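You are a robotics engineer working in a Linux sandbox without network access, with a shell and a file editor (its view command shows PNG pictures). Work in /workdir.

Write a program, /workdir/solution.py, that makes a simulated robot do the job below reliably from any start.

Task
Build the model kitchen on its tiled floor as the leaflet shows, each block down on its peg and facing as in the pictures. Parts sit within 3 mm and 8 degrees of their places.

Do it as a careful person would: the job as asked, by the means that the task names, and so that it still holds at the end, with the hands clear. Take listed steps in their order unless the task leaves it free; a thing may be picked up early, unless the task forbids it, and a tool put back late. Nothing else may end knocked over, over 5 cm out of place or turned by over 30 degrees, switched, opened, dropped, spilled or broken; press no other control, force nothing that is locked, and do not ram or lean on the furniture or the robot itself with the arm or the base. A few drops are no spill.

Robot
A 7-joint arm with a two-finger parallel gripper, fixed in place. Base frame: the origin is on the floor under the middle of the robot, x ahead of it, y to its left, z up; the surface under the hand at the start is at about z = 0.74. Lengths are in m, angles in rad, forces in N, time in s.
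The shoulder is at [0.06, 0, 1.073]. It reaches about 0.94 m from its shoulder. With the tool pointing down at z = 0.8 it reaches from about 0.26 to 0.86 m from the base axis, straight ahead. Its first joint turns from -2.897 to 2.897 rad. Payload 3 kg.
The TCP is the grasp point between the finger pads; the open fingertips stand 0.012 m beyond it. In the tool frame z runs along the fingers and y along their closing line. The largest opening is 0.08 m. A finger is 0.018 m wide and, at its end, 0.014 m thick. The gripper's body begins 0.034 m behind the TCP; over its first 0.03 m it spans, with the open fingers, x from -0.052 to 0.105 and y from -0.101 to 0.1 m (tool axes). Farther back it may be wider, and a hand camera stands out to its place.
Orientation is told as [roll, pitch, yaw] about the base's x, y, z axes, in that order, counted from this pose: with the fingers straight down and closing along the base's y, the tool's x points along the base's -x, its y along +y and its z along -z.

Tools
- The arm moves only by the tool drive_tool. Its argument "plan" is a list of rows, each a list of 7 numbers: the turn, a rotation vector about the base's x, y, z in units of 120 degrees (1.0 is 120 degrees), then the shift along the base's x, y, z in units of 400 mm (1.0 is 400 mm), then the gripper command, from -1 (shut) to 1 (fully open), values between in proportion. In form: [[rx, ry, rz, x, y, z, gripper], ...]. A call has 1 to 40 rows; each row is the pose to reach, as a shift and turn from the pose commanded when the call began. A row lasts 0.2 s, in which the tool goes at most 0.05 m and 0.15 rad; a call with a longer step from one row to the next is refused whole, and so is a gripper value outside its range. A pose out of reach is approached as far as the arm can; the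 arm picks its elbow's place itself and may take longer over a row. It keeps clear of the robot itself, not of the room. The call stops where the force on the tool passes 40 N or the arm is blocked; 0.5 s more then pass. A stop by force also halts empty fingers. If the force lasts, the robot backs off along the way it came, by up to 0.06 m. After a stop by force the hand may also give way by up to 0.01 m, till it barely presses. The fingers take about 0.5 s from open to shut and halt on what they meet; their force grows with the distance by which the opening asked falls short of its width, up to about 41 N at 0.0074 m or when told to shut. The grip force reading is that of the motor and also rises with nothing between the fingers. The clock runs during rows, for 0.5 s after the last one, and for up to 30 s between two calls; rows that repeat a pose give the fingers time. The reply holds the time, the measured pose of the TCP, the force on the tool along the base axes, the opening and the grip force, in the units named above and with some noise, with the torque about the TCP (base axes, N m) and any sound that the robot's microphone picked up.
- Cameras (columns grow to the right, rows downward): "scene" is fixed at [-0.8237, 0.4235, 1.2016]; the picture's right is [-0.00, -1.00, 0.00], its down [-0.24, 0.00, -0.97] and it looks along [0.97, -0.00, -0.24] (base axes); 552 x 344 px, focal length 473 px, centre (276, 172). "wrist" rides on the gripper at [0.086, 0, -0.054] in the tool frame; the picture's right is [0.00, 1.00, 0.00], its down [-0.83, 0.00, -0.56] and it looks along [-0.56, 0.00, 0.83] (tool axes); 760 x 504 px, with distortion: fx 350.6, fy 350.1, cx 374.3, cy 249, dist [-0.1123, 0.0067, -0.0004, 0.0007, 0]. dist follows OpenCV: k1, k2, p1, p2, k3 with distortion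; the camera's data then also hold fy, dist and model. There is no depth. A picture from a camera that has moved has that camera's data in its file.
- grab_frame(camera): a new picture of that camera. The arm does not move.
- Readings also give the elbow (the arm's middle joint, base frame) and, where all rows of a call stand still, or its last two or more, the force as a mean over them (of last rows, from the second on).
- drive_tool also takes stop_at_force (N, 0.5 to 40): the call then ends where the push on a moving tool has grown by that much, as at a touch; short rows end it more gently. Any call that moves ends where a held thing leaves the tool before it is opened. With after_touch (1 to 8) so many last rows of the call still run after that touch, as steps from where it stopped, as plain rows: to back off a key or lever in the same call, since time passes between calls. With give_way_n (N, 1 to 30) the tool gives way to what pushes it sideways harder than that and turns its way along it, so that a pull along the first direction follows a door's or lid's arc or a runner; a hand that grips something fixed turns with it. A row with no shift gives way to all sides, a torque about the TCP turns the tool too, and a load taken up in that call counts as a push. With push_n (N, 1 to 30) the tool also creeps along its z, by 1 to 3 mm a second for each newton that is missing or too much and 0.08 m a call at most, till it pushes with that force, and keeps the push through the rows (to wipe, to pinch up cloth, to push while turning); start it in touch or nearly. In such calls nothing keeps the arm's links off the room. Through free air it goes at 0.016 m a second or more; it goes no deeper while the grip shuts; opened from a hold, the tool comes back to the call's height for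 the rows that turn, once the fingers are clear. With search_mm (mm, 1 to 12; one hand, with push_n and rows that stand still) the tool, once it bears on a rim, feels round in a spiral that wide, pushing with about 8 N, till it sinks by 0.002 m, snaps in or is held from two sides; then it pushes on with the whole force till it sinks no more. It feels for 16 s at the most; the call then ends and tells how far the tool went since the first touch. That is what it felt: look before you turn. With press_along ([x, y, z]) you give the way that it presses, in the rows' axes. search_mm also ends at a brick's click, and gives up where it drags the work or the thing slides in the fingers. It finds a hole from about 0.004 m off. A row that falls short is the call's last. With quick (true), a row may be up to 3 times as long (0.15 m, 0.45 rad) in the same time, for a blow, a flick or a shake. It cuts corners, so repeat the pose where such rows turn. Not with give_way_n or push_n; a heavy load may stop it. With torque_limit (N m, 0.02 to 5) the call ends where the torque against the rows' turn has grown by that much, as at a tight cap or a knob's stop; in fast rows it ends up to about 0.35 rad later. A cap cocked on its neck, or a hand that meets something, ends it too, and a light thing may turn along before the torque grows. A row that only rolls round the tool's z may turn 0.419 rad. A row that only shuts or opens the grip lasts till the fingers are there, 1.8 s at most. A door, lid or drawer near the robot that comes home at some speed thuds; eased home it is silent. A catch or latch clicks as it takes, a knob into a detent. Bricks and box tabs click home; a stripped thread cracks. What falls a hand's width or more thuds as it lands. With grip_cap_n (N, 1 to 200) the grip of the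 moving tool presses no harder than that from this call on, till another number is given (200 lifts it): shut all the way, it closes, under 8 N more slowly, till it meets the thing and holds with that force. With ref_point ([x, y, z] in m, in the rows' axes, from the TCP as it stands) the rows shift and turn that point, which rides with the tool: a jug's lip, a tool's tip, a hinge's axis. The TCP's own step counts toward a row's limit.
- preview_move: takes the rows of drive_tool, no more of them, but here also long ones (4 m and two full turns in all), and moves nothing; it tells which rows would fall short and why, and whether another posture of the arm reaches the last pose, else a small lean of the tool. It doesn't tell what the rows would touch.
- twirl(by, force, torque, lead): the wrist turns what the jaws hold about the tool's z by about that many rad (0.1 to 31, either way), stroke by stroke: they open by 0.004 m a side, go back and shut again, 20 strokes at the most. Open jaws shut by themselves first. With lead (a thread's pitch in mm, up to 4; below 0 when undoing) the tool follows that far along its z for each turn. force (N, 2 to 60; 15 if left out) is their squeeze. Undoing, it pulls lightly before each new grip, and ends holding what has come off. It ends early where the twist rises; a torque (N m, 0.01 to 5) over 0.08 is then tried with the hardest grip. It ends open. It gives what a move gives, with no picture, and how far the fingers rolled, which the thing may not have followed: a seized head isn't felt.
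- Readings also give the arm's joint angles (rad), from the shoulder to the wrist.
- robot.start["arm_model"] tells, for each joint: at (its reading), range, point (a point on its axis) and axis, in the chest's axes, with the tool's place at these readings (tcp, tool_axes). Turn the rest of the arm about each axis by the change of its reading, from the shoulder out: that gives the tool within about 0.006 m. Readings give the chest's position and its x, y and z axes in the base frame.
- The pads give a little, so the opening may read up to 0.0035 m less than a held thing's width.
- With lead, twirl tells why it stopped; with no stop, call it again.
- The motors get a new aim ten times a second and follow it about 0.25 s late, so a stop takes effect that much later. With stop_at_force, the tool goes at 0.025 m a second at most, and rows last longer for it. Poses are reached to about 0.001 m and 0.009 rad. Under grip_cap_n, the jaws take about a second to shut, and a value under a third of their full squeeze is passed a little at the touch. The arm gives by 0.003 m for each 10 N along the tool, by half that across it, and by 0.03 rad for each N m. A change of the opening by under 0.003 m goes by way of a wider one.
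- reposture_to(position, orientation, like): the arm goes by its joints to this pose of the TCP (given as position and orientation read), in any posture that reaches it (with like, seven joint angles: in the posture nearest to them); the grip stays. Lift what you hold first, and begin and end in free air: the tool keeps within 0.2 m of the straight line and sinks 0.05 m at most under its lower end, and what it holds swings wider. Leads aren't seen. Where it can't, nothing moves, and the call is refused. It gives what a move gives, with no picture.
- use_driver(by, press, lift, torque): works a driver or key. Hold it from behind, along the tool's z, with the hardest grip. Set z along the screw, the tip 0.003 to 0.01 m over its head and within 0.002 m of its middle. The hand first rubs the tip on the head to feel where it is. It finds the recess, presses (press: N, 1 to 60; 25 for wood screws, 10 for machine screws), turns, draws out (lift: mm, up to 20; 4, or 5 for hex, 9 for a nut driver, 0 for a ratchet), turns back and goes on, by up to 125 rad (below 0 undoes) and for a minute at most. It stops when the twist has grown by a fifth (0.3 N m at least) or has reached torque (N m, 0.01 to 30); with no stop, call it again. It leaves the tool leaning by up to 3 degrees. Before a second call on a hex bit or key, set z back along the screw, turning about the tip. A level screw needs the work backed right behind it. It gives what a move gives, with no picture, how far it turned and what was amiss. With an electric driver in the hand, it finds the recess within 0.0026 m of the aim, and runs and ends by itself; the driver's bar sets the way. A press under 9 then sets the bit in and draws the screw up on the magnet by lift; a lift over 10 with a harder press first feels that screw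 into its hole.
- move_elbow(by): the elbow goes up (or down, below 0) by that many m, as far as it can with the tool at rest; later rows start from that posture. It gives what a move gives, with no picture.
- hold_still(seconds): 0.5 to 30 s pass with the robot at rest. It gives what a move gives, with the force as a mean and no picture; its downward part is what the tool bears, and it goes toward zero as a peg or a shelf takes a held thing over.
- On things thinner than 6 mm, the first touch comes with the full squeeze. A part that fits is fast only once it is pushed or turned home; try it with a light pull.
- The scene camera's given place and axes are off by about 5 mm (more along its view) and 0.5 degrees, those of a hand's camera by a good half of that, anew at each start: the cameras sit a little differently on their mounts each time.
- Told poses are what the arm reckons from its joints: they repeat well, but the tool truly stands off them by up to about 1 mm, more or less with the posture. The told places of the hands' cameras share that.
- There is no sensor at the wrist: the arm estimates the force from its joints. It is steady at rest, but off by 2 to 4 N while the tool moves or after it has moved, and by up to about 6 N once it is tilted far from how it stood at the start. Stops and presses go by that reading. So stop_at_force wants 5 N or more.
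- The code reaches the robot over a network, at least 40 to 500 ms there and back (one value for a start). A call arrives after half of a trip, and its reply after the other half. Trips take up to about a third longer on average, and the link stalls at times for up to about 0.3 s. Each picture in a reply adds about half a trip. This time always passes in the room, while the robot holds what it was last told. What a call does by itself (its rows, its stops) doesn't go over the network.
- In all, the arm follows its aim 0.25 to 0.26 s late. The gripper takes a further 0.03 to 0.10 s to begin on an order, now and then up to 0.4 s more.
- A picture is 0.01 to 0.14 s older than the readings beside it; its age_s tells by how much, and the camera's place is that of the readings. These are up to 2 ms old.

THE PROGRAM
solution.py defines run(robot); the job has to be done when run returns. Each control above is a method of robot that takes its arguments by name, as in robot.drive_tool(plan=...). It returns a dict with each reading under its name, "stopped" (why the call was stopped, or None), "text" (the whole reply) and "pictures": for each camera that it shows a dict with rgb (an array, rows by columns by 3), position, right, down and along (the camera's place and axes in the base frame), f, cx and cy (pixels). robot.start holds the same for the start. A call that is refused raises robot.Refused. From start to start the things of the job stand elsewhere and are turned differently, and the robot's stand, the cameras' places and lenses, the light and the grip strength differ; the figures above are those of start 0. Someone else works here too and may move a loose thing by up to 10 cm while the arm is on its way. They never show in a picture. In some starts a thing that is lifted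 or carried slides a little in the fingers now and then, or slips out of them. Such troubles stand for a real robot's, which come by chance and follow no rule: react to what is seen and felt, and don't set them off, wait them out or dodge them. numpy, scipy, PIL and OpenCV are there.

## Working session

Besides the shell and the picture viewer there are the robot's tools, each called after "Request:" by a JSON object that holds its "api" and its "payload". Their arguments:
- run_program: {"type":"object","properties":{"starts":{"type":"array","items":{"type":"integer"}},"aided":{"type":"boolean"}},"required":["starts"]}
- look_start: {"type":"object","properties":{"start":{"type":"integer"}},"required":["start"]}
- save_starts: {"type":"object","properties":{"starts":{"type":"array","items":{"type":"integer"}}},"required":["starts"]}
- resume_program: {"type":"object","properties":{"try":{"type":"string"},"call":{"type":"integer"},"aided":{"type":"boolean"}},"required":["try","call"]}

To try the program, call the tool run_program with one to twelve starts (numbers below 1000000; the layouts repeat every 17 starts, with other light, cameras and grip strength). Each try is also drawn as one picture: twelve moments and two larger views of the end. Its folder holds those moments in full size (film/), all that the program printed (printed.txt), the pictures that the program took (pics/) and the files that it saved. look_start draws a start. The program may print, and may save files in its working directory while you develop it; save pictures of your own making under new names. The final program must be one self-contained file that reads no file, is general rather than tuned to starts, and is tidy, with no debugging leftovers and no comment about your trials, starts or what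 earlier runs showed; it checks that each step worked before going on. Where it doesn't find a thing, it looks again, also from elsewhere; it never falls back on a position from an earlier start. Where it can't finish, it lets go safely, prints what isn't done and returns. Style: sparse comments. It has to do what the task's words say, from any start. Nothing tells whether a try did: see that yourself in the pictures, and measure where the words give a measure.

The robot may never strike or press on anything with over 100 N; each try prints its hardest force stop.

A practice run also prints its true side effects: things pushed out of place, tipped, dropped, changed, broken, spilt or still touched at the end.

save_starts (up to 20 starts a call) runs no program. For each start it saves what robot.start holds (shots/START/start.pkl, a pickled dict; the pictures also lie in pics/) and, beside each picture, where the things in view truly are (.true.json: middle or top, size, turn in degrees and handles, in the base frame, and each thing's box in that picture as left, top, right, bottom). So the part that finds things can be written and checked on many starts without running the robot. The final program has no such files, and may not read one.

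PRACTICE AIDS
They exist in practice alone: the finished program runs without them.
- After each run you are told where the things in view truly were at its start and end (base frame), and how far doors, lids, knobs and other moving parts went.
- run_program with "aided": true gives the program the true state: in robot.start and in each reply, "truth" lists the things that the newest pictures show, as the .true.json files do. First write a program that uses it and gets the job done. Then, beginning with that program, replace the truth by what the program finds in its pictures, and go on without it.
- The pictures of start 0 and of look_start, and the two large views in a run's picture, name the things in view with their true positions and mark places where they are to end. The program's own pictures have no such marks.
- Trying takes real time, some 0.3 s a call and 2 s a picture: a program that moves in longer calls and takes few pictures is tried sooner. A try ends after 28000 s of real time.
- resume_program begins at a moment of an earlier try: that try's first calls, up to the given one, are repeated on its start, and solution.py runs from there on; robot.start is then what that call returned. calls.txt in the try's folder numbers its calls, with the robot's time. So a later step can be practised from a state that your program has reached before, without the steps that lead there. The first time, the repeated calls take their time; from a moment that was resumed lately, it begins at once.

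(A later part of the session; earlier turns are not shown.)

```bash
cd /workdir; cat src/45_plan.py src/60_job.py
```

```text
# ---------------------------------------------------------------- planning moves

GRASP = np.dtype([("pose", float, (4, 4)), ("width", float), ("contact", float), ("makeshift", bool), ("by_peg", bool)])
PAD = grid(np.linspace(-8, 8, 9), [0.0], np.linspace(-5, 11.3, 12)).reshape(-1, 3) * MM
STAND_OFF, FINGER_TRAVEL = 0.06, 0.003
OPEN_GROUND = Boxes(pose(p=(0, 0, -0.1)), (1, 1, 0.1))

Move = collections.namedtuple("Move", "cost part grasp goal slot")


def grasps_on(box, rest, axes, margin, easings):
    """For each way to turn the hand: poses on one box of a block, their width and the share of a pad that touches."""
    half = box.halves[0]
    for axis, angle, flip in itertools.product(axes, np.radians(np.arange(0, 360, 15)), (1, -1)):
        y, width = flip * np.eye(3)[axis], 2 * half[axis]
        z = turn(y * angle) @ np.roll(y, 1)
        R = np.column_stack([np.cross(y, z), y, z])
        extent = np.abs(R.T) @ half
        sideways = np.linspace(-extent[0], extent[0], 2 * int(np.clip(extent[0] / 0.004, 4, 12)) + 1)
        poses = pose(R, grid(sideways, [0.0], np.arange(-extent[2] - 0.012, extent[2], 0.0005))[:, 0] @ R.T)
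        flat, far = poses.reshape(-1, 4, 4), np.flatnonzero(np.abs(z) > 0.1)
        short = (apply(flat, [(-0.009, 0, TIP), (0.009, 0, TIP)]) * np.sign(z) <= half - margin).all(1)
        palm_free = BODY.clearance(box.poses[0] @ flat, box + rest, 0.006) >= 0.006
        chosen = np.zeros(poses.shape[:2], bool)
        for faces in (far, far[:1], far[1:]) if len(far) > 1 else (far,):
            deepest = np.cumprod((palm_free & short[:, faces].all(1)).reshape(chosen.shape), axis=1).sum(1) - 1
            for less in easings:
                chosen[deepest >= less, deepest[deepest >= less] - less] = True
        poses = box.poses[0] @ poses[chosen]
        poses = poses[fingers(width, FINGER_TRAVEL).clearance(poses, rest) > margin / 3]
        if len(poses):
            yield poses, width, box.contain(apply(poses, PAD).reshape(-1, 3)).reshape(len(poses), -1).mean(1)


@functools.lru_cache(None)
def grasps_of(kind):
    """Tool poses in a block's frame: on its body, and makeshift ones on its pegs and other handles."""
    found, thin = [], kind.half.min() < 0.006
    for poses, width, contact in grasps_on(kind.body, kind.extras, np.flatnonzero(kind.half < 0.0365), 0.0016, (0, 3, 6) if thin else (0, 3, 12, 24)):
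        found += [(T, width, share, False, False) for T, share in zip(poses, contact) if share > min(0.24, 12 * kind.half.max())]
    for boxes, axes, margin in ((kind.pegs, (0, 1), -1e-6), (kind.handles, (0,), 0.0016)):
        for box in (boxes[k:k + 1] for k in range(len(boxes))):
            for poses, width, contact in grasps_on(box, kind.body.grown(-1e-5), axes, margin, (0,)):
                k = np.argmax(contact - 3 * distance(poses @ pose(p=TIP * UP), box.poses[0]))
                found += [(poses[k], width, contact[k], True, margin < 0)] * bool(contact[k] > 0.025 and (margin > 0 or poses[k, 2, 2] < -0.7))
    return np.rec.array(found, GRASP)


def stances(kind):
    """Upright, and the leans from which a block rights itself when it is let go."""
    leans = np.minimum(0.55 * np.arctan(kind.half[1::-1] / np.ptp(kind.boxes.corners()[:, 2]) * (3 if kind is TAP else 2)), 0.35)
    return [np.eye(3)] + [turn(sign * lean * axis) for lean, axis in zip(leans, np.eye(3)) for sign in (-1, 1) if lean > 0.14]


def skewed(T, skew):
    return pose(turn_z(skew) @ T[..., :3, :3], T[..., :3, 3])


def across(width, skew):
    """The opening that takes in a block of this width when the hand comes askew."""
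    return width / math.cos(skew) + 0.018 * math.tan(abs(skew))


def crowding(tools, width, obstacles):
    """How tight it is for the hand to come to these poses, shut and lift; inf where it can't."""
    gaps = np.tile([0.015, 0.006], (len(tools), 1))
    free = np.ones(len(tools), bool)
    for back, lift in ((0, 0), (0.025, 0), (STAND_OFF, 0), (0, 0.025), (0, 0.05)):
        for k, (shape, least) in enumerate(((BODY, 0.003), (fingers(width, FINGER_TRAVEL), 0.0008))):
            if free.any():
                gaps[free, k] = np.minimum(gaps[free, k], shape.clearance(shifted(backed(tools[free], back), lift * UP), obstacles, 0.015))
                free &= gaps[:, k] > least
    return np.where(free, (1 - gaps / (0.015, 0.006)) ** 2 @ (2.0, 0.6), np.inf)


def cheapest(costs, grasps, each):
    """The indices of the cheapest few grasps for every way that the hand may be turned."""
    order = np.argsort(costs)[:np.isfinite(costs).sum()]
    ways = np.rint(grasps.pose[order, :3, :3] * 50).reshape(-1, 9) @ np.sqrt(np.arange(2, 11)) + grasps.width[order]
    return np.array([i for way in np.unique(ways) for i in order[ways == way][:each]], int)


class Planner:
    def __init__(self, arm, scene):
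        self.arm, self.scene, self.failures, self.safe = arm, scene, [], {}

    def strain(self, tools, obstacles):
        """How near to its limits the arm comes at these poses and just before them; inf where it doesn't reach."""
        slack, gap = self.arm.room(np.concatenate([tools, backed(tools, STAND_OFF), shifted(tools, 0.04 * UP)]), obstacles)
        slack, gap = slack.reshape(3, -1).min(0), gap.reshape(3, -1).min(0)
        cost = np.where((slack > 0.04) & (gap > 0), np.maximum(1 - slack / 0.3, 0) ** 2 + 3 * (slack < 0.06), np.inf)
        for T in self.failures:
            cost += 1.5 * ((distance(tools, T) < 0.02) & (np.abs(tools[:, :3, :3] - T[:3, :3]).max((1, 2)) < 0.15))
        return cost

    def costs(self, kind, poses, grasps, obstacles, reach=True, skew=0.0):
        """For each pose of a block and each grasp: the cost of taking the block from there, or of leaving it there."""
        tools = skewed(poses[:, None] @ grasps.pose, skew)
        tilt = np.arccos(np.clip(-tools[..., 2, 2], -1, 1))
        lever = np.linalg.norm(tools[..., :2, 3] - poses[:, None, :2, 3], axis=2)
        reach_up = np.abs(poses[:, 2:3, :3]) @ kind.half
        overlap = (poses[:, 2:3, 3] + reach_up - backed(tools, -TIP)[..., 2, 3]) / np.minimum(2 * reach_up, 0.04)
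        cost = (1 - grasps.contact) ** 2 + np.where(grasps.makeshift, 1 + 3 * tilt, np.clip(1 - overlap, 0, 1) ** 2)
        cost += 0.8 * tilt ** 2 + 0.3 * (grasps.width > 0.065) + (5 + 4e5 * kind.half.prod()) * lever / np.sqrt(grasps.contact)
        cost[(tilt > 1.25) | grasps.by_peg & (poses[:, 2:3, 2] < 0.94)] = np.inf
        if skew:
            cost[(lever > 0.025) | (grasps.width > 0.055) | grasps.makeshift] = np.inf
        gaps = np.array([kind.boxes.clearance(shifted(poses, lift * UP), obstacles, 0.0) for lift in (0, 0.02, 0.05)])
        cost[gaps.min(0) < np.maximum(gaps[0], -0.004) - 0.004] = np.inf
        for width in np.unique(grasps.width):
            among = np.isfinite(cost) & (grasps.width == width)
            cost[among] += crowding(tools[among], across(width, skew), obstacles)
        among = np.isfinite(cost)
        if reach and among.any():
            cost[among] += self.strain(tools[among], obstacles)
        return cost

    def slot_costs(self, slot, obstacles):
        """The poses that fill a slot, and the grasps' costs there; they are higher where the camera won't see the foot."""
        kind, grasps = slot.kind, grasps_of(slot.kind)
        goals = self.scene.place(slot) @ kind.likenesses
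        costs = self.costs(kind, goals, grasps, obstacles)
        costs[:, grasps.makeshift & ((kind is not ISLAND) | (grasps.pose[:, 2, 2] > -0.99))] = np.inf
        rim = face_points(kind.half, 2, -1, np.linspace(-1, 1, 5))
        rim = apply(goals[0], rim + 0.001 * np.sign(rim) * (1, 1, -2) + 0.003 * UP)
        hiding = obstacles + kind.boxes.moved(goals[0])
        for goal, row in zip(goals, costs):
            chosen = cheapest(row, grasps, 8)
            seen = np.array([(~hiding.hide((goal @ grasps.pose[i] @ self.arm.camera)[:3, 3], rim)).sum() for i in chosen])
            row[np.setdiff1d(np.arange(len(row)), chosen)] += 1.0
            row[chosen] += np.maximum(1 - seen / 5, 0)
        return goals, costs

    def free_poses(self, part, R, obstacles, aims):
        """Poses on flat free ground, turned in many ways, for a block that is to lie as R has it."""
        bench, kind = self.scene.bench, part.kind
        places = apply(bench.frame, grid(np.arange(-0.6, 0.6, 0.01), np.arange(-0.15, 0.25, 0.01), [0.0]).reshape(-1, 3))
        places = places[bench.table.grown((-0.075, -0.075, 1)).contain(places)]
        away = np.linalg.norm((places - self.arm.chain.shoulder)[:, :2], axis=1)
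        places, awkward = places[np.abs(away - 0.55) < 0.24], 20 * np.maximum(np.abs(away - 0.55) - 0.07, 0)[np.abs(away - 0.55) < 0.24] ** 2
        half, ground, chosen = np.abs(R) @ kind.half, bench.level(places), []
        places[:, 2] = ground + half[2]
        raised = Boxes(pose(p=(0, 0, 0.02)), half + (0, 0, 0.018))
        standing = obstacles[~np.isin(obstacles.halves[:, 0], (FLOOR.halves[0, 0], WORK_MAT.halves[0, 0], bench.table.halves[0, 0]))]
        for yaw in heading(bench.floor) + np.arange(12) * math.pi / 6:
            poses = pose(turn_z(yaw), places)
            rim = apply(poses, face_points(half + 0.007, 2, 0, np.linspace(-1, 1, 4)))
            flat = (bench.level(rim.reshape(-1, 3)).reshape(len(poses), -1) == ground[:, None]).all(1)
            gap = np.full(len(poses), -1.0)
            gap[flat] = raised.clearance(poses[flat], standing, 0.07)
            for aim, pull, count, apart in aims:
                cost = np.where(gap > 0.008, awkward - 12 * gap + pull * np.linalg.norm((places - aim)[:, :2], axis=1), np.inf)
                for _ in range(count):
                    k = cost.argmin()
                    if np.isfinite(cost[k]):
                        chosen.append(poses[k] @ pose(R))
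                        cost[np.linalg.norm(places - places[k], axis=1) < apart] = np.inf
        return np.unique(np.reshape(chosen, (-1, 4, 4)), axis=0)

    def set_aside(self, part, grasps, taking, R, keep_clear, aims, further):
        """The best move to a free place; `further` gives the cost of going on from each of such places."""
        obstacles = self.scene.obstacles(part)
        poses = self.free_poses(part, R, obstacles + keep_clear, aims) if len(grasps) else []
        if not len(poses):
            return Move(np.inf, part, None, None, None)
        costs = taking + self.costs(part.kind, poses, grasps, obstacles) + distance(poses, part.T)[:, None] * (1.5 + 15 * grasps.by_peg)
        possible = np.isfinite(costs).any(1)
        if possible.any():
            costs[possible] += further(poses[possible])[:, None]
        i, j = np.unravel_index(costs.argmin(), costs.shape)
        return Move(costs[i, j], part, grasps[j], poses[i], None)

    def takings(self, part):
        """The grasps' costs for taking a block. One that is out of reach is taken askew, and turns as the fingers shut."""
        obstacles = self.scene.obstacles(part)
        for part.skew in (0.0, 0.25, -0.25, 0.5, -0.5):
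            costs = self.costs(part.kind, part.T[None], grasps_of(part.kind), obstacles, skew=part.skew)[0]
            if np.isfinite(costs).any() or not np.isfinite(self.costs(part.kind, part.T[None], grasps_of(part.kind), obstacles, False)).any():
                break
        return costs

    @functools.lru_cache(None)
    def standing(self, kind):
        """For each stance of a block, the grasps' costs for leaving it thus on open ground."""
        poses = np.array([pose(R, np.abs(R[2]) @ kind.half * UP) for R in stances(kind)])
        return self.costs(kind, poses, grasps_of(kind), OPEN_GROUND, False) + 2 * (poses[:, 2:3, 2] < 1)

    def staging(self, part, slot, taking, keep_clear=Boxes()):
        """The best move that stands a block up where it can be taken for its slot."""
        scene, kind, grasps = self.scene, part.kind, grasps_of(part.kind)
        goals, leaving = self.slot_costs(slot, scene.bench.fixtures() + scene.kitchen(slot))
        last, later, due = cheapest(leaving.min(0), grasps, 2), scene.obstacles(part) + scene.kitchen(slot), not len(keep_clear)

        def further(poses):
            poses = np.array([laid_flat(kind, T, scene.bench) for T in poses])
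            carrying = distance(poses, goals[0])[:, None] * (1.5 + 25 * due * grasps.by_peg[last])
            return (self.costs(kind, poses, grasps[last], later) + leaving.min(0)[last] + carrying).min(1, initial=np.inf)

        aims = [(part.centre, 1.5, 4, 0.09), (goals[0][:3, 3], 1.5, 2, 0.09)]
        if grasps.by_peg[taking.argmin()]:
            aims.append((part.centre, 20.0, 6, 0.03))
        if due and grasps.by_peg[last].any():
            aims.append((goals[0][:3, 3], 20.0, 8, 0.025))
        for R, standing in zip(stances(kind), self.standing(kind)):
            first = cheapest(taking + standing, grasps, 3)
            move = self.set_aside(part, grasps[first], taking[first], R, keep_clear + kind.body.moved(goals[0]), aims, further)
            if np.isfinite(move.cost):
                break
        return move

    def shifting(self, part, grasps, taking, keep_clear):
        """The best move to a place where a block lies so that it can be stood up, or at least nearer to that."""
        kind, obstacles, moves = part.kind, self.scene.obstacles(part), []
        standing = self.standing(kind).min(0)
        for up in np.vstack([np.eye(3), -np.eye(3)]):
            R = next(Q for Q in QUARTER_TURNS if Q[2] @ up > 0.5)
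            half, now = np.abs(R) @ kind.half, up @ part.T[2, :3]
            if up[2] > 0.5 or (half[2] < 3 * half.min() and kind not in (TAP, SCALE)) or now > 0.7:
                lying = self.costs(kind, pose(R, half * UP)[None], grasps_of(kind), OPEN_GROUND, False)[0]
                then = cheapest(lying + standing, grasps_of(kind), 1)

                def further(poses):
                    costs = self.costs(kind, poses, grasps_of(kind)[then], obstacles) + standing[then]
                    return costs.min(1, initial=12 - 3 * up[2]) + 3 * (up[2] < 0.5)

                moves.append(self.set_aside(part, grasps, taking, R, keep_clear, [(part.centre, 0.5, 6, 0.1)], further))
        return min(moves, key=lambda move: move.cost)

    def aside(self, part, keep_clear, depth=2):
        """A move that takes a block out of the way, or else one that frees it."""
        taking, grasps = self.takings(part), grasps_of(part.kind)
        if not np.isfinite(taking).any():
            return self.freeing(part, part.T, depth - 1) if depth else None
        slot = [slot for slot in self.scene.open_slots() if slot.kind is part.kind][0]
        keep_clear = keep_clear + self.scene.kitchen().grown(0.03)
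        move = self.staging(part, slot, taking, keep_clear)
        if not np.isfinite(move.cost):
            first = cheapest(taking, grasps, 4)
            move = self.shifting(part, grasps[first], taking[first], keep_clear + part.kind.body.moved(part.T).grown(0.02))
        return move if np.isfinite(move.cost) else None
< truncated lines 243-255 >
...ove = self.aside(near[k], kind.body.moved(T).grown(0.1), depth)
            if move:
                return move
        return None

    def towards(self, part, slot):
        """The next move that brings a block into its slot or nearer to that, or None."""
        grasps, taking = grasps_of(part.kind), self.takings(part)
        goals, leaving = self.slot_costs(slot, self.scene.obstacles(part))
        if not np.isfinite(leaving).any():
            return self.freeing(part, goals[0])
        if not np.isfinite(taking).any():
            return self.freeing(part, part.T)
        costs = taking + leaving + distance(part.T, goals[0]) * (1.5 + 25 * grasps.by_peg) + (np.inf if part.skew else 0)
        i, j = np.unravel_index(costs.argmin(), costs.shape)
        move = Move(costs[i, j], part, grasps[j], goals[i], slot)
        if move.cost > leaving.min() + 3 + 2 * part.moves:
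            staged = self.staging(part, slot, taking)
            if staged.cost + 1 + 2 * part.moves < move.cost:
                move = staged
        return move if np.isfinite(move.cost) else self.aside(part, Boxes())

    def endangered(self, part):
        """Whether the kitchen, as it grows, would keep the hand from this block."""
        scene = self.scene
        slot = [slot for slot in scene.open_slots() if slot.kind is part.kind][-1]
        if slot is scene.open_slots()[0]:
            return False
        now, later = (self.costs(part.kind, part.T[None], grasps_of(part.kind), scene.bench.fixtures() + kitchen).min()
                      for kitchen in (solids(scene.built()), scene.kitchen(slot)))
        return later > now + 2

    def rescue(self):
        """A move that takes an endangered block to a safe place, or None if there is no need."""
        for part in self.scene.loose():
            if part not in self.safe or distance(part.T, self.safe[part]) > 0.01:
                move = self.aside(part, part.boxes) if part.moves < 3 and self.endangered(part) else None
                if move:
                    return move
                self.safe[part] = part.T
        return None


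# ---------------------------------------------------------------- the job

HOVER, ABOVE_PEG = 0.018, 0.009
IN_HAND, SLID = np.array([[0.0005, 0.0005, 0.001, 0.004, 0.02, 0.004], [0.0015, 0.0005, 0.004, 0.004, 0.08, 0.004]])


class Builder:
    """`held` is the block in the hand, and `hold` its pose in the tool's frame."""

    def __init__(self, robot):
        self.arm, self.scene = Arm(robot), Scene()
        self.scout, self.planner = Scout(self.arm, self.scene), Planner(self.arm, self.scene)
        self.held, self.hold, self.grasp, self.deadlocks = None, None, None, 0

    def build(self):
        self.scout.find_bench()
        mishaps = 0
        for _ in range(250):
            try:
                if self.held:
                    self.set_down()
                elif self.scout.amiss:
                    self.scout.recover()
                elif self.scene.open_slots():
                    self.advance(self.scene.open_slots()[0])
                elif self.scout.check_kitchen():
                    return
            except Mishap as mishap:
                print(f"Trying again: {mishap}.")
                mishaps += 1
                if mishaps > 25:
                    break
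                self.back_off()
        raise Unfinished("too much went wrong")

    def advance(self, slot):
        """Inspects a block or moves one, whichever is next needed to fill the slot."""
        scene, planner = self.scene, self.planner
        if not any(part.kind is slot.kind for part in scene.loose()):
            if self.scout.surveys > 5:
                raise Unfinished(f"the {slot.kind.name} was not found")
            return self.scout.update(self.scout.survey(), *WHOLE_BENCH)
        move = planner.rescue()
        for part in sorted((part for part in scene.loose() if part.kind is slot.kind), key=lambda part: distance(part.T, scene.place(slot))):
            if not move and not part.inspected:
                return self.scout.inspect(part)
            if not move and part.rivals and part.inspections < 2:
                move = planner.aside(part, part.boxes.grown(0.03))
            move = move or planner.towards(part, slot)
        if not move:
            self.deadlocks += 1
            if self.deadlocks > 4:
                raise Unfinished(f"no way was found to bring the {slot.kind.name} to its place")
            planner.failures.clear()
            self.scout.lose(part, "seems out of reach as it lies")
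        if not move.part.inspected:
            return self.scout.inspect(move.part)
        self.take(move.part, move.grasp)
        self.put(move.goal, move.slot)

    def travel(self, target, opening):
        if not self.arm.travel(target, self.scene.obstacles(), opening):
            self.planner.failures.append(target)
            self.check_grip()
            raise Mishap("the arm did not get where it was sent")

    def opening(self, tool, width, obstacles, most):
        """As wide an opening round a block as the things beside it allow."""
        poses = backed(tool, np.array([0, 0.02, 0.04])[:, None])
        openings = np.minimum(width + np.arange(2 * FINGER_TRAVEL, most + MM, 0.002), WIDEST)
        gaps = np.array([fingers(opening).clearance(poses, obstacles).min() for opening in openings])
        return openings[np.flatnonzero(gaps >= np.minimum(gaps[0] - 0.0003, (openings - width) / 2))[-1]]

    def take(self, part, grasp):
        arm, scene = self.arm, self.scene
        planned, widest = skewed(part.T @ grasp.pose, part.skew), across(grasp.width, part.skew)
        opening = self.opening(planned, widest, scene.obstacles(part), 0.012 if grasp.by_peg else 0.022)
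        self.travel(backed(planned, STAND_OFF), opening)
        view = arm.look()
        self.scout.track(part, view)
        self.scout.watch(view, part.centre)
        tool = skewed(part.T @ grasp.pose, part.skew)
        if distance(tool, planned) > 0.006 or angle_between(tool, planned) > 0.12:
            raise Mishap(f"the {part.kind.name} lies otherwise than it seemed")
        ground = fingers(opening).clearance(tool[None], scene.bench.fixtures())[0]
        tool = shifted(tool, (0.003 if grasp.by_peg else np.clip(0.0012 - ground, 0, 0.002)) * UP)
        arm.follow([backed(tool, STAND_OFF - 0.005)])
        if not (arm.creep(backed(tool, 0.004), 0.004) and arm.creep(tool, 0.002)) or grasp.by_peg and not arm.touch(0.012):
            self.planner.failures.append(tool)
            arm.follow([backed(arm.T, STAND_OFF)], 0.01)
            self.scout.lose(part, "could not be reached")
        arm.set_grip(0.0)
        felt = grasp.width if grasp.makeshift or part.skew else min(2 * part.kind.half, key=lambda side: abs(side - 0.0004 - arm.width))
        if not max(grasp.width - 0.004, 0.001) < arm.width < widest + 0.002 or abs(felt - grasp.width) > MM:
            arm.set_grip(opening)
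            arm.follow([backed(arm.T, STAND_OFF)], 0.01)
            self.scout.lose(part, "was not gripped as planned")
        scene.parts.remove(part)
        part.moves, part.views = part.moves + 1, []
        self.held, self.hold, self.grasp = part, inverse(grasp.pose), grasp
        if not part.skew:
            actual = inverse(arm.T) @ part.T
            pitch = turn_vector(actual[:3, :3] @ grasp.pose[:3, :3]) * (0, 1, 0)
            self.hold = twisted(self.hold, np.r_[(actual - self.hold)[:3, 3] * (1, 0, 1), pitch], self.hold[:3, 3])
        arm.follow([shifted(arm.T, (0.012 if grasp.by_peg else 0.025) * UP)], 0.008)
        self.check_hold(loose=bool(part.skew or grasp.makeshift))
        if not grasp.makeshift and arm.load[:1].contain(PAD).mean() < 0.4 * grasp.contact and arm.touch(0.035):
            self.release(arm.T @ self.hold, None)
            raise Mishap(f"the {part.kind.name} slid too far in the fingers")

    def check_grip(self):
        arm, part = self.arm, self.held
        if part and arm.width < max(self.grasp.width - 0.0055, 0.001):
            self.held, arm.load = None, Boxes()
            self.scout.amiss.append(apply(arm.T, self.hold[:3, 3]))
            raise Mishap(f"the {part.kind.name} slipped out of the fingers")

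    def check_hold(self, loose=False):
        """Measures how the block sits in the fingers, where it may have slid down. Returns the picture."""
        self.check_grip()
        arm, view, kind = self.arm, self.arm.look(), self.held.kind
        tool = view.told @ inverse(arm.camera)
        level = tool @ pose(turn([0, math.atan2(tool[2, 0], tool[2, 2]), 0]))
        before, pads = inverse(level) @ tool @ self.hold, apply(inverse(level) @ tool, PAD)
        views, others = [view.within(level)], self.scene.others().grown(0.001).moved(inverse(level))
        in_sight = agreement(kind.marked, before, views, others)[1] + 1

        def rated(T, reaches, play):
            T = fit(kind.marked, T, views, others, reaches, SNUG if loose else play)
            share, amount = agreement(kind.marked, T, views, others)
            x, _, z = (T - before)[:3, 3]
            doubt = min(20 * math.hypot(x, max(z, 0)), 0.12) + 0.25 * angle_between(T, before) + (not kind.boxes.moved(T).contain(pads).any())
            return share * min(1.0, 1.1 * amount / in_sight) - doubt, T

        share, T = rated(before, (8, 5, 3, 2), IN_HAND)
        least = share + 0.06
        for enough, xs, drops, angles in ((0.85, (-3, 0, 3), range(0, 31, 3), [0]), (0.6, range(-12, 13, 4), range(0, 31, 5), np.arange(-3, 4) / 5)):
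            for step in grid(np.multiply(xs, MM), [0], np.multiply(drops, -MM), [0], angles, [0]).reshape(-1, 6) if share < enough and in_sight > 30 else ():
                other = rated(twisted(before, step, np.zeros(3)), (12, 8, 5, 3, 2), SLID)
                share, T = other if other[0] > max(share, least) else (share, T)
        self.hold, self.share = inverse(tool) @ level @ T, share
        arm.load = self.held.kind.boxes.moved(self.hold)
        return view

    def hover_pose(self, goal):
        """A tool pose a little above the goal, and aside from it where that gives more room."""
        shape, obstacles, tool = self.arm.shape(), self.scene.obstacles(), goal @ inverse(self.hold)
        offsets = grid((-12, -6, -3, 0, 3, 6, 12), (-24, -12, 0, 12, 24), [0]).reshape(-1, 3) * MM @ goal[:3, :3].T

        def gaps(shifts, cap):
            return shape.clearance(shifted(tool, shifts.reshape(-1, 3)), obstacles, cap).reshape(len(offsets), -1).min(1)

        coming = gaps(offsets[:, None] + np.outer((HOVER, 0.04, 0.08, 0.14), UP), 0.01)
        sliding = gaps(offsets[:, None] * np.array([0.35, 0.7, 1])[:, None] + ABOVE_PEG * UP, 0.003)
        return shifted(tool, offsets[np.argmax(coming + 3 * sliding - 0.15 * np.linalg.norm(offsets, axis=1))] + HOVER * UP)

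    def put(self, goal, slot, leeway=0.006):
        """Takes the block to a slot or a free place, where it may come to bear `leeway` higher than expected."""
        arm, scene, part = self.arm, self.scene, self.held
        for attempt in range(4):
            if attempt:
                arm.follow([shifted(arm.T, ABOVE_PEG * UP), self.hover_pose(goal)], 0.005)
            else:
                self.travel(self.hover_pose(goal), 0.0)
            view = self.check_hold()
            self.scout.watch(view, goal[:3, 3], arm.load.moved(arm.T))
            if slot:
                places = self.scout.locate(slot, view, arm.load.moved(arm.T)) @ part.kind.likenesses
                goal = min(places, key=lambda T: angle_between(T, goal))
            height = self.lower(goal, feel=slot is not None and attempt > 1)
            if abs(height) < 0.0028 if slot else height < leeway:
                return self.release(goal, slot)
            if not slot:
                scene.unknown += part.kind.body.moved(goal).grown(0.01)
                self.scout.amiss.append(goal[:3, 3])
                break
        self.planner.failures.append(goal @ self.grasp.pose)
        raise Mishap(f"the {part.kind.name} did not go down")

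    def lower(self, goal, feel):
        """Lowers the block until it bears, and tells how far above the goal that is."""
        arm, tool = self.arm, goal @ inverse(self.hold)
        above = shifted(tool, ABOVE_PEG * UP)
        aside = (apply(arm.T, self.hold[:3, 3]) - goal[:3, 3]) * (1, 1, 0)
        if arm.creep(shifted(above, aside), 0.003) and arm.creep(above, 0.003):
            arm.settle(above, apply(self.hold, -self.held.kind.half * UP))
            for _ in range(3):
                before = arm.T[2, 3]
                touched = arm.touch(before - tool[2, 3] + 0.015)
                if not touched or arm.T[2, 3] < tool[2, 3] + 0.0012 or arm.T[2, 3] > before - 0.0004:
                    break
            if feel and arm.T[2, 3] > tool[2, 3] + 0.0025:
                arm.feel_for_hole()
        self.check_grip()
        return arm.T[2, 3] - tool[2, 3]

    def release(self, goal, slot):
        arm, scene, part = self.arm, self.scene, self.held
        part.T, part.inspected = goal, not part.rivals
        arm.set_grip(self.opening(arm.T, arm.width, scene.obstacles(), 0.012))
        self.held, arm.load = None, Boxes()
        scene.parts.append(part)
        arm.follow([backed(arm.T, 0.01), backed(arm.T, STAND_OFF)], 0.012)
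        view = arm.look()
        if slot:
            self.scout.verify(part, slot, [view])
        else:
            self.scout.track(part, view)

    def set_down(self):
        """Puts the block in the hand on any free place."""
        arm, part = self.arm, self.held
        self.check_hold()
        part.T = arm.T @ self.hold
        grasps = np.rec.array([(inverse(self.hold), self.grasp.width, self.grasp.contact, False, False)], GRASP)
        move = self.planner.shifting(part, grasps, np.zeros(1), self.scene.kitchen())
        if not np.isfinite(move.cost):
            grasps.pose[0] = self.grasp.pose
            move = self.planner.shifting(part, grasps, np.zeros(1), self.scene.kitchen())
        if not np.isfinite(move.cost):
            raise Unfinished(f"no free place was found for the {part.kind.name}")
        self.put(move.goal, None, HOVER - 0.003)

    def back_off(self):
        self.arm.creep(shifted(self.arm.T, 0.03 * UP), 0.005)

    def leave(self):
        """Lets go of what is still held, where it bears on something, and takes the hand clear."""
        arm = self.arm
        if self.held:
            arm.touch(0.3)
            arm.set_grip(min(arm.width + 0.012, WIDEST))
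            arm.follow([backed(arm.T, STAND_OFF)], 0.012)
        self.scout.keep_high(BENCH_HEIGHT + 0.06)


def run(robot):
    builder = Builder(robot)
    try:
        builder.build()
        print("The kitchen is built.")
    except (Unfinished, Mishap, robot.Refused) as reason:
        print(f"Stopped: {reason}. Not in place: {', '.join(slot.kind.name for slot in builder.scene.open_slots())}.")
    builder.leave()
```

```bash
cd /workdir; cat src/50_scout.py src/28_kinds.py
```

```text
# ---------------------------------------------------------------- looking

WHOLE_BENCH = (-0.72, -0.24), (0.78, 0.42)
SURVEY = (((0.08, 0.02, 0.3), (0.3, 0.08), 1.3), ((0.22, 0.14, 0.35), (0.24, 0.18), 0), ((0.44, 0.14, 0.35), (0.45, 0.18), 0),
          ((0.6, 0.0, 0.33), (0.42, 0.06), -1.2), ((0.44, -0.17, 0.33), (0.46, 0.0), 0), ((0.22, -0.19, 0.33), (0.24, -0.02), 0))
FACES = list(itertools.product(range(3), (-1, 1)))


class Scout:
    """Takes the pictures that keep the scene up to date. `amiss` lists the spots that want a new look."""

    def __init__(self, arm, scene):
        self.arm, self.scene, self.amiss, self.surveys = arm, scene, [], 0

    def keep_high(self, level):
        """Keeps the hand above the tallest block, wherever that may stand."""
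        arm = self.arm
        self.scene.unknown = Boxes(pose(p=(0, 0, level)), (2, 2, 0.15))
        lowest = apply(arm.T, hand(arm.grip).corners())[:, 2].min()
        if lowest < level + 0.17:
            arm.follow([shifted(arm.T, (level + 0.17 - lowest) * UP)])
        arm.grip = WIDEST

    def look_from_any(self, poses):
        """A picture from the first of these poses that the arm can get to, or None."""
        arm, obstacles = self.arm, self.scene.obstacles()
        slack, gap = arm.room(poses, obstacles)
        for T in poses[(slack > 0.1) & (gap > 0) & (hand(WIDEST).clearance(poses, obstacles) > 0.018)][:8]:
            if arm.travel(T, obstacles, WIDEST):
                return arm.look()
        return None

    def look_from(self, frame, eye, target, bearing):
        """A picture from as near to the wanted place as the arm can get."""
        arm, eye, target = self.arm, apply(frame, eye), apply(frame, target)
        pull, swing, rise = grid(np.arange(-0.06, 0.25, 0.02), np.arange(-1.2, 1.3, 0.3), (0, 0.025, 0.05)).reshape(-1, 3).T
        eyes = eye + pull[:, None] * unit((arm.chain.shoulder - eye) * (1, 1, 0)) + rise[:, None] * UP
        poses = arm.aimed(eyes, target, heading(frame) + bearing + swing)
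        return self.look_from_any(poses[np.argsort(np.abs(pull) + 0.06 * np.abs(swing) + rise)]) or arm.look()

    def find_bench(self):
        arm, scene = self.arm, self.scene
        level, bearing = BENCH_HEIGHT - TABLE_LEVEL, arm.chain.bearing(arm.T)
        self.keep_high(level + MAT_LEVEL)
        for swing in (0, -0.5, 0.5, -1.0, 1.0, -1.5, 1.5):
            frame = pose(turn_z(np.clip(bearing + swing, -1.7, 1.7)), (*arm.chain.shoulder[:2], level))
            floor, clarity = find_floor(self.look_from(frame, (0.40, 0, 0.42), (0.49, 0, 0), 0), level)
            if clarity > 0.15:
                break
        else:
            raise Unfinished("the tiled floor was not found")
        facing = floor @ pose(turn_z(math.pi * (floor[:3, 1] @ (floor[:3, 3] - arm.chain.shoulder) < 0)))
        views = [self.look_from(facing, eye, (0, 0, 0), bearing) for eye, bearing in
                 (((0.17, 0, 0.27), math.pi), ((-0.17, 0, 0.27), 0), ((0, -0.05, 0.28), math.pi / 2), ((0, -0.16, 0.24), math.pi / 2))]
        floor, mount = calibrate(views, floor)
        arm.adopt(views, mount, floor_grey(views, floor))
        scene.bench = bench = Bench(views, floor, arm.chain.shoulder)
        views.append(self.look_from(bench.frame, (0, 0.0, 0.3), (0, 0.29, 0.08), math.pi / 2))
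        bench.find_leaflet(views[3:])
        views += self.survey()
        bench.find_surroundings(views)
        self.update(views, *WHOLE_BENCH)
        if scene.missing():
            self.update(self.survey(), *WHOLE_BENCH)

    def survey(self):
        """Pictures of the whole bench, from other places each time."""
        frame = self.scene.bench.frame
        shift = 0.05 * min(self.surveys, 1) * np.array([math.cos(2.4 * self.surveys), math.sin(2.4 * self.surveys), 0])
        self.surveys += 1
        self.keep_high(frame[2, 3])
        views = [self.look_from(frame, shift + (0, 0.08, 0.33), (0, 0.13, 0), math.pi / 2)]
        for side, (eye, target, swing) in itertools.product((-1, 1), SURVEY):
            views.append(self.look_from(frame, shift + np.multiply(eye, (side, 1, 1)), (side * target[0], target[1], 0), math.pi / 2 - side * swing))
        return views

    def recover(self):
        """Looks round the spot where something is amiss, and over the whole bench if a block stays missing."""
        frame, spot = self.scene.bench.frame, self.amiss[-1]
        x, y, _ = apply(inverse(frame), spot)
        self.keep_high(frame[2, 3])
        views = [self.look_from(frame, (x + dx, min(y + dy, 0.16), 0.3), (x, y, 0), math.pi / 2 + swing)
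                 for dx, dy, swing in ((-0.16, 0, -1.0), (-0.06, -0.14, 0), (0.06, -0.14, 0), (0.16, 0, 1.0), (0, 0.07, 0))]
        self.amiss = [other for other in self.amiss if np.linalg.norm(other - spot) > 0.1]
        self.update(views, np.maximum((x - 0.24, y - 0.24), WHOLE_BENCH[0]), np.minimum((x + 0.24, y + 0.24), WHOLE_BENCH[1]))
        if self.scene.missing() and not self.amiss:
            self.update(self.survey(), *WHOLE_BENCH)

    def update(self, views, low, high):
        """Drops the blocks that are no longer where they were, and searches a part of the bench for the missing ones."""
        scene, bench = self.scene, self.scene.bench
        scene.parts = [part for part in scene.parts if not self.absent(part, views)]
        kinds = [kind for kind in scene.missing() if kind not in SMALL]
        found = Search(bench, views, low, high).find(kinds, scene.parts) if kinds else []
        scene.parts += found
        for part in found:
            near = nearest_views(views, part.centre, 8)
            part.T = refit(part, near[:6], scene.occluders(part), bench)[0]
            orient(part, near, scene.occluders(part), close=False)
            part.views = near[1::-1]
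        for kind in SMALL:
            if kind in scene.missing():
                spots = leftovers(bench, views, scene.parts, low, high, 0.012)
                fits = [find_small(kind, spot, bench, views, scene.parts) for spot in spots[:4]]
                scene.parts += [part for rating, part in sorted(fits, key=lambda pair: -pair[0])[:1] if rating > 0.95]
        scene.unknown = Boxes()

    def absent(self, part, views, held=Boxes()):
        outline, others = part.kind.outline, self.scene.occluders(part) + held
        views = nearest_views(views, part.centre, 3)
        share, amount = agreement(outline, fit(outline, part.T, views, others, (5, 3, 2), 1.5 * TIGHT), views, others)
        return amount > 0.15 * outline.size * len(views) and share < (0.2 if part.slot else 0.3)

    def lose(self, part, why):
        self.scene.parts.remove(part)
        self.amiss.append(part.centre)
        raise Mishap(f"the {part.kind.name} {why}")

    def watch(self, view, spot, held=Boxes()):
        """Checks that the loose blocks round a spot are still where they were."""
        for part in self.scene.loose():
            if np.linalg.norm(part.centre - spot) < 0.16 and self.absent(part, [view], held):
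                self.lose(part, "is no longer where it was")

    def track(self, part, view):
        """Refines a block's pose on a close picture."""
        outline, others, bench = part.kind.outline, self.scene.occluders(part), self.scene.bench
        if len(outline.visible(view, part.T, others)[0]) < 0.1 * outline.size:
            return
        T, share = refit(part, [view], others, bench)
        unmoved = agreement(outline, fit(outline, part.T, [view], others, (5, 3, 2), TIGHT), [view], others)[0]
        if max(share, unmoved) < 0.4:
            self.lose(part, "is not where it was")
        if share > unmoved + 0.1:
            part.T, part.views = T, []
        part.views = part.views[-2:] + [view]
        part.T = refit(part, part.views, others, bench)[0]

    def close_look(self, part, views):
        """A close picture of the faces that may be the block's front and have not been seen well, or None."""
        arm, kind, others = self.arm, part.kind, self.scene.occluders(part)
        normals = np.array([sign * part.T[:3, axis] for axis, sign in FACES])
        points = np.array([apply(part.T, face_points(kind.half, axis, sign, (-0.7, 0, 0.7))) for axis, sign in FACES])

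        def quality(eye):
            sight = eye - points.mean(1)
            shown = 1 - others.hide(eye, points.reshape(-1, 3)).reshape(6, -1).mean(1)
            return np.clip(((unit(sight) * normals).sum(1) - 0.22) / 0.3, 0, 1) * shown ** 2 / np.maximum(np.linalg.norm(sight, axis=1), 0.15)

        fronts = np.array([-(part.T @ Q)[:3, 1] for Q in [np.eye(4)] + part.rivals])
        wanted = np.where((normals @ fronts.T > 0.9).any(1), 1.0, 0.25) / (1 + 0.6 * sum(quality(view.eye) for view in views))
        away, elevation, azimuth = grid((0.15, 0.19, 0.24, 0.3), np.radians((26, 36, 48, 62)), np.arange(16) * math.pi / 8).reshape(-1, 3).T
        eyes = part.centre - away[:, None] * np.column_stack([np.cos(elevation) * np.cos(azimuth), np.cos(elevation) * np.sin(azimuth), -np.sin(elevation)])
        poses = arm.aimed(eyes, part.centre, azimuth)
        gains = np.array([quality(eye) @ wanted for eye in eyes]) * (1 - 0.04 * np.abs(arm.chain.split(poses)[0] - arm.chain.split(arm.T)[0]))
        for view in views:
            gains *= np.minimum(np.linalg.norm(eyes - view.eye, axis=1) / 0.1, 1)
        return self.look_from_any(poses[np.argsort(-gains)][:(gains > 0).sum()])

    def inspect(self, part):
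        """Takes close pictures of a block until it is plain how it lies, or no further picture helps."""
        scene, views = self.scene, []
        part.inspections += 1
        while len(views) < 6:
            view = self.close_look(part, views)
            if view is None:
                break
            views.append(view)
            others = scene.occluders(part)
            if part.kind not in SMALL or len(views) > 3:
                self.track(part, view)
                orient(part, [view], others, close=True)
            elif len(views) == 3:
                part.T, share = refind_small(part, scene.bench, views, [other for other in scene.parts if other is not part])
                if share < 0.35:
                    self.lose(part, "is not where it was")
                part.ways, part.views = Part(part.kind, part.T).ways, list(views)
                orient(part, views, others, close=True)
            else:
                continue
            if not part.rivals:
                break
        part.inspected = True

    def locate(self, slot, view, hiding):
        """A slot's pose as one picture shows it, by the kitchen round it and by the block below."""
        scene, floor = self.scene, self.scene.bench.floor
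        others = hiding + solids(scene.loose())
        outline = Outline(FLOOR + solids(scene.built()).moved(inverse(floor)), 0.003, TILE_LINES)
        outline = outline.near(slot.T[:3, 3] - slot.kind.half * UP, 0.13)
        seen = fit(outline, floor, [view], others, (7, 5, 3, 2), np.repeat([0.0015, 0.005], 3))
        share, amount = agreement(outline, seen, [view], others)
        if share < 0.25 and amount > 60:
            self.amiss.append(floor[:3, 3])
            raise Mishap("the kitchen is not where it was")
        if slot.on is None:
            return seen @ slot.T
        others += solids(part for part in scene.built() if part.slot is not slot.on)
        below = fit(slot.on.kind.outline, seen @ slot.on.T, [view], others, (3, 2, 2), np.array([3e-4, 3e-4, 1e-4, 1e-3, 1e-3, 0.01]))
        return below @ inverse(slot.on.T) @ slot.T

    def aligned(self, slot, view):
        """The picture with its camera's place corrected, so that it shows the slot just where the scene has it."""
        return view.within(self.locate(slot, view, Boxes()) @ inverse(self.scene.place(slot)))

    def misfit(self, part, views):
        """A block's pose on or round its peg, how well the pictures bear that out, and how far its edges are off."""
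        kind, others = part.kind, self.scene.occluders(part)
        in_sight = agreement(kind.marked, part.T, views, others)[1] + 1

        def rated(T, play):
            T = fit(kind.marked, T, views, others, (8, 5, 3, 2), play)
            share, amount = agreement(kind.marked, T, views, others)
            return share * min(1.0, 1.1 * amount / in_sight), T

        share, T = rated(part.T, np.repeat([0.001, 0.02], 3))
        if share < 0.7:
            lean = min(0.2, 0.003 / kind.half[:2].min())
            steps = np.random.default_rng(0).normal((0, 0, 0.003, 0, 0, 0), (0.003, 0.003, 0.0015, lean, lean, 0.1), (80, 6))
            other = max((rated(twisted(part.T, step, part.centre), SNUG) for step in steps), key=lambda pair: pair[0])
            share, T = other if other[0] > share + 0.1 else (share, T)
        seen = kind.marked.points[np.concatenate([kind.marked.visible(view, T, others)[0] for view in views])]
        return T, share, np.linalg.norm(apply(T, seen) - apply(part.T, seen), axis=1).max(initial=0)

    def verify(self, part, slot, views):
        """Checks that a block sits in its slot, on closer pictures if these leave doubt."""
        scene, views = self.scene, [self.aligned(slot, view) for view in views]
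        part.T = min(scene.place(slot) @ part.kind.likenesses, key=lambda T: angle_between(T, part.T))
        for looks in range(3):
            T, share, off = self.misfit(part, views)
            view = self.close_look(part, views) if looks < 2 and (share < 0.55 or off > 0.0028) else None
            if view is None:
                break
            views = views[:3 if looks else 1] + [self.aligned(slot, view)]
        if share > 0.35 and off < 0.0035:
            part.slot = slot
            return
        scene.unseat(part)
        if share <= 0.35:
            self.lose(part, "has left its place")
        part.T = T
        raise Mishap(f"the {part.kind.name} does not sit right")

    def check_kitchen(self):
        """Looks over the finished kitchen; True if the uppermost blocks, and so all, are still in their places."""
        scene = self.scene
        self.keep_high(scene.bench.frame[2, 3])
        views = [self.look_from(scene.bench.floor, (x, -0.13, 0.27), (0.2 * x, 0.02, 0.05), math.pi / 2 + 4 * x) for x in (0, -0.13, 0.13)]
        scene.unknown = Boxes()
        for part in scene.built():
            if not scene.others(part).contain(apply(part.T, (part.kind.half + 0.007)[None] * UP))[0]:
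                self.verify(part, part.slot, views)
        return True


# ---------------------------------------------------------------- the blocks and their places (sizes in mm)

QUARTER_TURNS = np.rint(Rotation.create_group("O").as_matrix())
CREAM, WHITE, BLACK = (-0.02, -0.02, 0.36), (-0.035, 0.03, 0.5), (-0.04, 0.07, -0.85)


class Pattern:
    """Marks on one face of a block: printed ones that change its brightness, or pegs, which change its hue."""

    def __init__(self, half, lean, marks, raised, trust):
        R = turn([lean, 0, 0])
        self.half, self.raised, self.trust = np.abs(R.T) @ half, raised, trust
        self.frame, self.marks = pose(R, R[:, 2] * self.half[2]), np.array(marks) * (MM, MM, MM, MM, 1)

    def measure(self, T, view, others):
        """How strongly the marks show if the block lies thus (1: as printed), and the spread of that figure."""
        frame = T @ self.frame
        eye = apply(inverse(frame), view.eye)
        sight = unit(eye)
        if sight[2] < 0.22:
            return None
        pixel = np.linalg.norm(eye) / view.focal[0] / np.sqrt(1 - sight[:2] ** 2)
        inner = self.half[:2] - 0.6 * MM - 1.3 * pixel
        axes = [np.linspace(-r, r, max(3, int(2 * r / max(step, 0.5 * MM)))) for r, step in zip(inner, pixel)]
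        points = apply(frame, grid(*axes, [0.0]).reshape(-1, 3))
        uv = view.project(points)
        seen = view.shows(uv) & ~others.hide(view.eye, points)
        if inner.min() < 2 * MM or seen.mean() < 0.3:
            return None
        shift = -self.raised * 0.7 * PEG_HEIGHT * MM * sight[:2] / sight[2]
        spans = [[special.ndtr((axis - mark[2 * k] - shift[k]) / blur) - special.ndtr((axis - mark[2 * k + 1] - shift[k]) / blur)
                  for k, (axis, blur) in enumerate(zip(axes, np.hypot(pixel, 0.4 * MM)))] for mark in self.marks]
        model = sum(mark[4] * np.outer(*span) for mark, span in zip(self.marks, spans)).ravel()
        colours = view.colours(uv)
        actual = tint(colours) @ (1, -1, 0) if self.raised else np.log(colours @ (0.6, 0.3, 0.1) + 6)
        actual = actual * (-1 if self.raised and np.median(tint(colours)[:, 1]) < -0.6 else 1)
        shading = np.polynomial.legendre.legvander2d(*(grid(*axes) / inner).reshape(-1, 2).T, (2, 2 if self.raised else 4))[seen]
        both = np.column_stack([model, actual])[seen]
        model, actual = (both - shading @ np.linalg.lstsq(shading, both, rcond=1e-4)[0]).T
        power = model @ model + 1e-9
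        strength = model @ actual / power
        return strength, 2.7 * np.std(actual - np.clip(strength, 0, 1.5) * model) / math.sqrt(power)

    def evidence(self, T, view, others):
        """The log odds that the marks are there."""
        strength, spread = self.measure(T, view, others) or (0.0, 100.0)
        there, absent = spread ** 2 + 0.3 ** 2, spread ** 2 + 0.08 ** 2
        strength = np.clip(strength, 0.0, 1.3 + spread)
        odds = 0.5 * ((strength - 0.04) ** 2 / absent - (strength - 1) ** 2 / there + math.log(absent / there))
        return self.trust * math.asinh(odds / self.trust)


class Kind:
    """A kind of block. Its frame lies in the middle of its body, with the front towards -y.

    The sizes are given from its foot. Marks are rectangles (from, to, from, to, change of log brightness)."""

    def __init__(self, name, size, colour, extras=(), front=(), top=(), holes=((0, 0, 15, 15),), likenesses=1, tubes=(), handles=Boxes()):
        self.name, self.colour = name, np.float32(colour)
        self.half = np.array(size) * MM / 2
        self.boxes = Boxes.spanning([block(*size[:2], 0, size[2]), *extras]).moved(pose(p=-self.half * UP))
        self.body, self.extras = self.boxes[:1], self.boxes[1:]
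        panels = [[(x, y, size[2] / 2) for x, y in ((a, c), (b, c), (b, d), (a, d))] for a, b, c, d, dark in top if dark < -1]
        lines = [(panel[k - 1], panel[k], UP, False) for panel in panels for k in range(4)]
        face = [[(x, -size[1] / 2, z - size[2] / 2) for x, z in ((a, c), (b, c), (b, d), (a, d))] for a, b, c, d, _ in front]
        marks = [(*corners[:2], (0, -1, 0), True) for corners in face if corners[2][2] - corners[1][2] < 0.55]
        marks += [(corners[k - 1], corners[k], (0, -1, 0), False) for corners in face for k in range(4) if np.ptp(corners, axis=0)[::2].min() > 15]
        self.plain, self.outline = Outline(self.body, 0.003), Outline(self.boxes, 0.002, lines)
        self.marked = Outline(self.boxes, 0.002, lines + marks)
        if tubes:
            tubes = [(np.subtract(a, self.half * UP / MM), np.subtract(b, self.half * UP / MM), r) for a, b, r in tubes]
            circle = turn_z(np.linspace(0, 2 * math.pi, 17))[:, 0]
            rims = [(b + r * u, b + r * v, UP, False) for _, b, r in tubes if r > 5 for u, v in zip(circle, circle[1:])]
            self.outline = self.marked = Outline(self.body, 0.0015, rims, tubes, self.extras.grown(-0.6 * MM))
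        self.pegs = self.extras[[span[5] - span[4] == PEG_HEIGHT for span in extras] or slice(0)]
        self.handles = handles.moved(pose(p=-self.half * UP))
        self.likenesses = pose(turn_z(np.arange(likenesses) * 2 * math.pi / likenesses))
        front = [(a, b, c - size[2] / 2, d - size[2] / 2, dark) for a, b, c, d, dark in front]
        foot = [(x - w / 2, x + w / 2, -y - d / 2, -y + d / 2, -0.5) for x, y, w, d in holes]
        pegs = [(*span[:4], 0.3) for span in extras if span[5] - span[4] == PEG_HEIGHT]
        self.patterns = [Pattern(self.half, *face) for face in ((math.pi / 2, front, False, 6), (0, top, False, 6),
                                                                (0, pegs, True, 6), (math.pi, foot, False, 1.5)) if face[1]]

    def probes(self):
        """Points inside the block and just outside of it, with weights that add up to 1 and to -1."""
        cells = grid(*[np.arange(-0.0385, 0.04, 0.0035)] * 3).reshape(-1, 3)
        extras = apply(self.extras.poses, grid(*[(-0.6, 0, 0.6)] * 3).reshape(-1, 3) * self.extras.halves[:, None]).reshape(-1, 3)
        groups = [cells[self.body.contain(cells) & ~self.body.grown(-0.004).contain(cells)], extras[::2],
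                  cells[self.boxes.grown(0.0062).contain(cells) & ~self.boxes.grown(0.0027).contain(cells)][::3]]
        return np.vstack(groups), np.concatenate([np.full(len(g), w / len(g)) for g, w in zip(groups, (0.6, 0.4, -1))])

    def turns(self, within):
        """The quarter turns that leave the body's shape as it is, to within so much."""
        return QUARTER_TURNS[np.abs(np.abs(QUARTER_TURNS) @ self.half - self.half).max(1) <= within / 2 + 1e-9]


def line(half, level, width=1.0, dark=-0.9):
    return -half, half, level - width / 2, level + width / 2, dark


def door(level, dark):
    return [line(16, level - 3, 1, dark), line(20, level, 0.5, dark), line(16, level + 3, 1, dark), line(20, 5.4, 0.4, -0.5)]


WIDE = Kind("wide drawer", (72, 40, 52), CREAM, [peg(52)], [line(28, 48.7, 0.7), line(35, 25.7, 0.4), line(28, 22.3, 0.7)])
LOW = Kind("low drawer", (40, 40, 33), CREAM, [peg(33)], [line(15, 29.5, dark=-0.6), line(19, 5, 0.4, -0.5)])
HOB = Kind("hob", (72, 40, 10), WHITE, [peg(10, 0, 13, 30, 6)], top=[(-28.7, 28.7, -18.5, 3.9, -1.2)])
SPLASHBACK = Kind("splashback", (72, 14, 34), (-0.1, -0.77, 0.1), [peg(34, 0, 0, 30, 6)], holes=[(0, 0, 31, 7)], likenesses=2)
HOOD = Kind("hood", (58, 22, 36), (-0.05, 0.05, 0.3), [block(20, 16, 36, 50, y=3)],
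            [line(22, 7.5), line(22, 28)] + [(x - w, x + w, 7.5, 28, -0.9) for x, w in ((-21.5, 0.5), (0, 1), (21.5, 0.5))], holes=[(0, 4, 31, 7)])
OVEN = Kind("oven", (40, 40, 70), (0.0, 0.02, 0.05), [peg(70)],
            [line(18.6, 67.1, 3.7), line(16.2, 47.2, 25.4), line(18.6, 28.3, 3.8), line(16.2, 11.8, 18.5)])
COFFEE = Kind("coffee machine", (40, 40, 70), BLACK, [peg(70)],
              [line(14.8, 52.4, 21.9, 0.8), line(3, 57.7, 11.5, -0.8), line(20, 18.6, 37.2, 0.6), line(18.6, 33.6, 3.8, -0.6), line(16.2, 14.3, 23.4, -0.6)])
CUPBOARD = Kind("cupboard", (40, 40, 44), CREAM, front=[line(15, 3.5, dark=-0.4)])
LARDER = Kind("larder", (40, 40, 147), CREAM, front=door(67.5, -0.8))
FRIDGE = Kind("fridge", (40, 40, 147), (-0.2, 0.15, 0.1), front=door(58.3, -0.55))
ISLAND = Kind("island unit", (50, 46, 51), (0.0, -0.01, -0.45), [peg(51)], [line(24, z, 0.6, -0.35) for z in (4.5, 20, 35.5)])
ISLAND_TOP = Kind("island top", (158, 54, 11), WHITE, [peg(11, -50, 4.5), peg(11, 47, -15, 7, 7)],
                  top=[(32.5, 62, -3.5, 18.5, -0.4)], holes=[(x, 0, 15, 15) for x in (-51, 0, 51)])
SCALE = Kind("scale", (23.8, 25.7, 9.7), (-0.04, 0.05, -1.0), [block(15, 15, 9.7, 15.8)], likenesses=2, tubes=[((0, 0, 9.7), (0, 0, 15.8), 9.25)],
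             handles=join(Boxes.spanning(block(18.5, 8, 9.7, 15.8)).moved(pose(turn_z(k * math.pi / 8))) for k in range(8)))
SPOUT = [(0, 0, 11.8), (0, 0, 27), (0, 3, 29.3), (0, 12, 30), (0, 14.3, 28), (0, 14.3, 23.5)]
TAP = Kind("tap", (14, 14, 11.8), (-0.02, 0.02, -0.1), [block(3.8, 3.8, 11.8, 30), block(3.8, 15, 28, 31.8, y=7.5), block(3.4, 3.4, 23.5, 30, y=14.3)],
           holes=[(0, 0, 8, 8)], tubes=[(a, b, 2.0) for a, b in zip(SPOUT, SPOUT[1:])], handles=Boxes.spanning(block(4, 13, 17, 32, y=3.5)))
SMALL = (SCALE, TAP)


class Slot:
    """A place in the kitchen, in the floor's frame, and the slot whose peg it sits on."""

    def __init__(self, kind, x, y, on=None):
        self.kind, self.on = kind, on
        foot = np.zeros(3) if on is None else on.T[:3, 3] + on.kind.half * UP
        self.T = pose(p=foot + (x * MM, y * MM, kind.half[2]))


def leaflet_steps():
    lows = [Slot(LOW, x, ROW) for x in (-36.5, 77.5)]
    wide = Slot(WIDE, MIDDLE, ROW)
    hob = Slot(HOB, 0, 0, wide)
    splashback = Slot(SPLASHBACK, 0, 13, hob)
    machines = [Slot(OVEN, 0, 0, lows[0]), Slot(COFFEE, 0, 0, lows[1])]
    units = [Slot(ISLAND, ISLAND_MIDDLE + x, ISLAND_ROW) for x in (-51, 0, 51)]
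    top = Slot(ISLAND_TOP, 0, 0, units[1])
    return [wide, *lows, hob, splashback, Slot(HOOD, 0, -4, splashback), *machines, *(Slot(CUPBOARD, 0, 0, slot) for slot in machines),
            Slot(FRIDGE, -77.5, ROW), Slot(LARDER, -118.5, ROW), Slot(LARDER, 118.5, ROW), *units, top,
            Slot(TAP, 47, -15, top), Slot(SCALE, -50, 4.5, top)]
```

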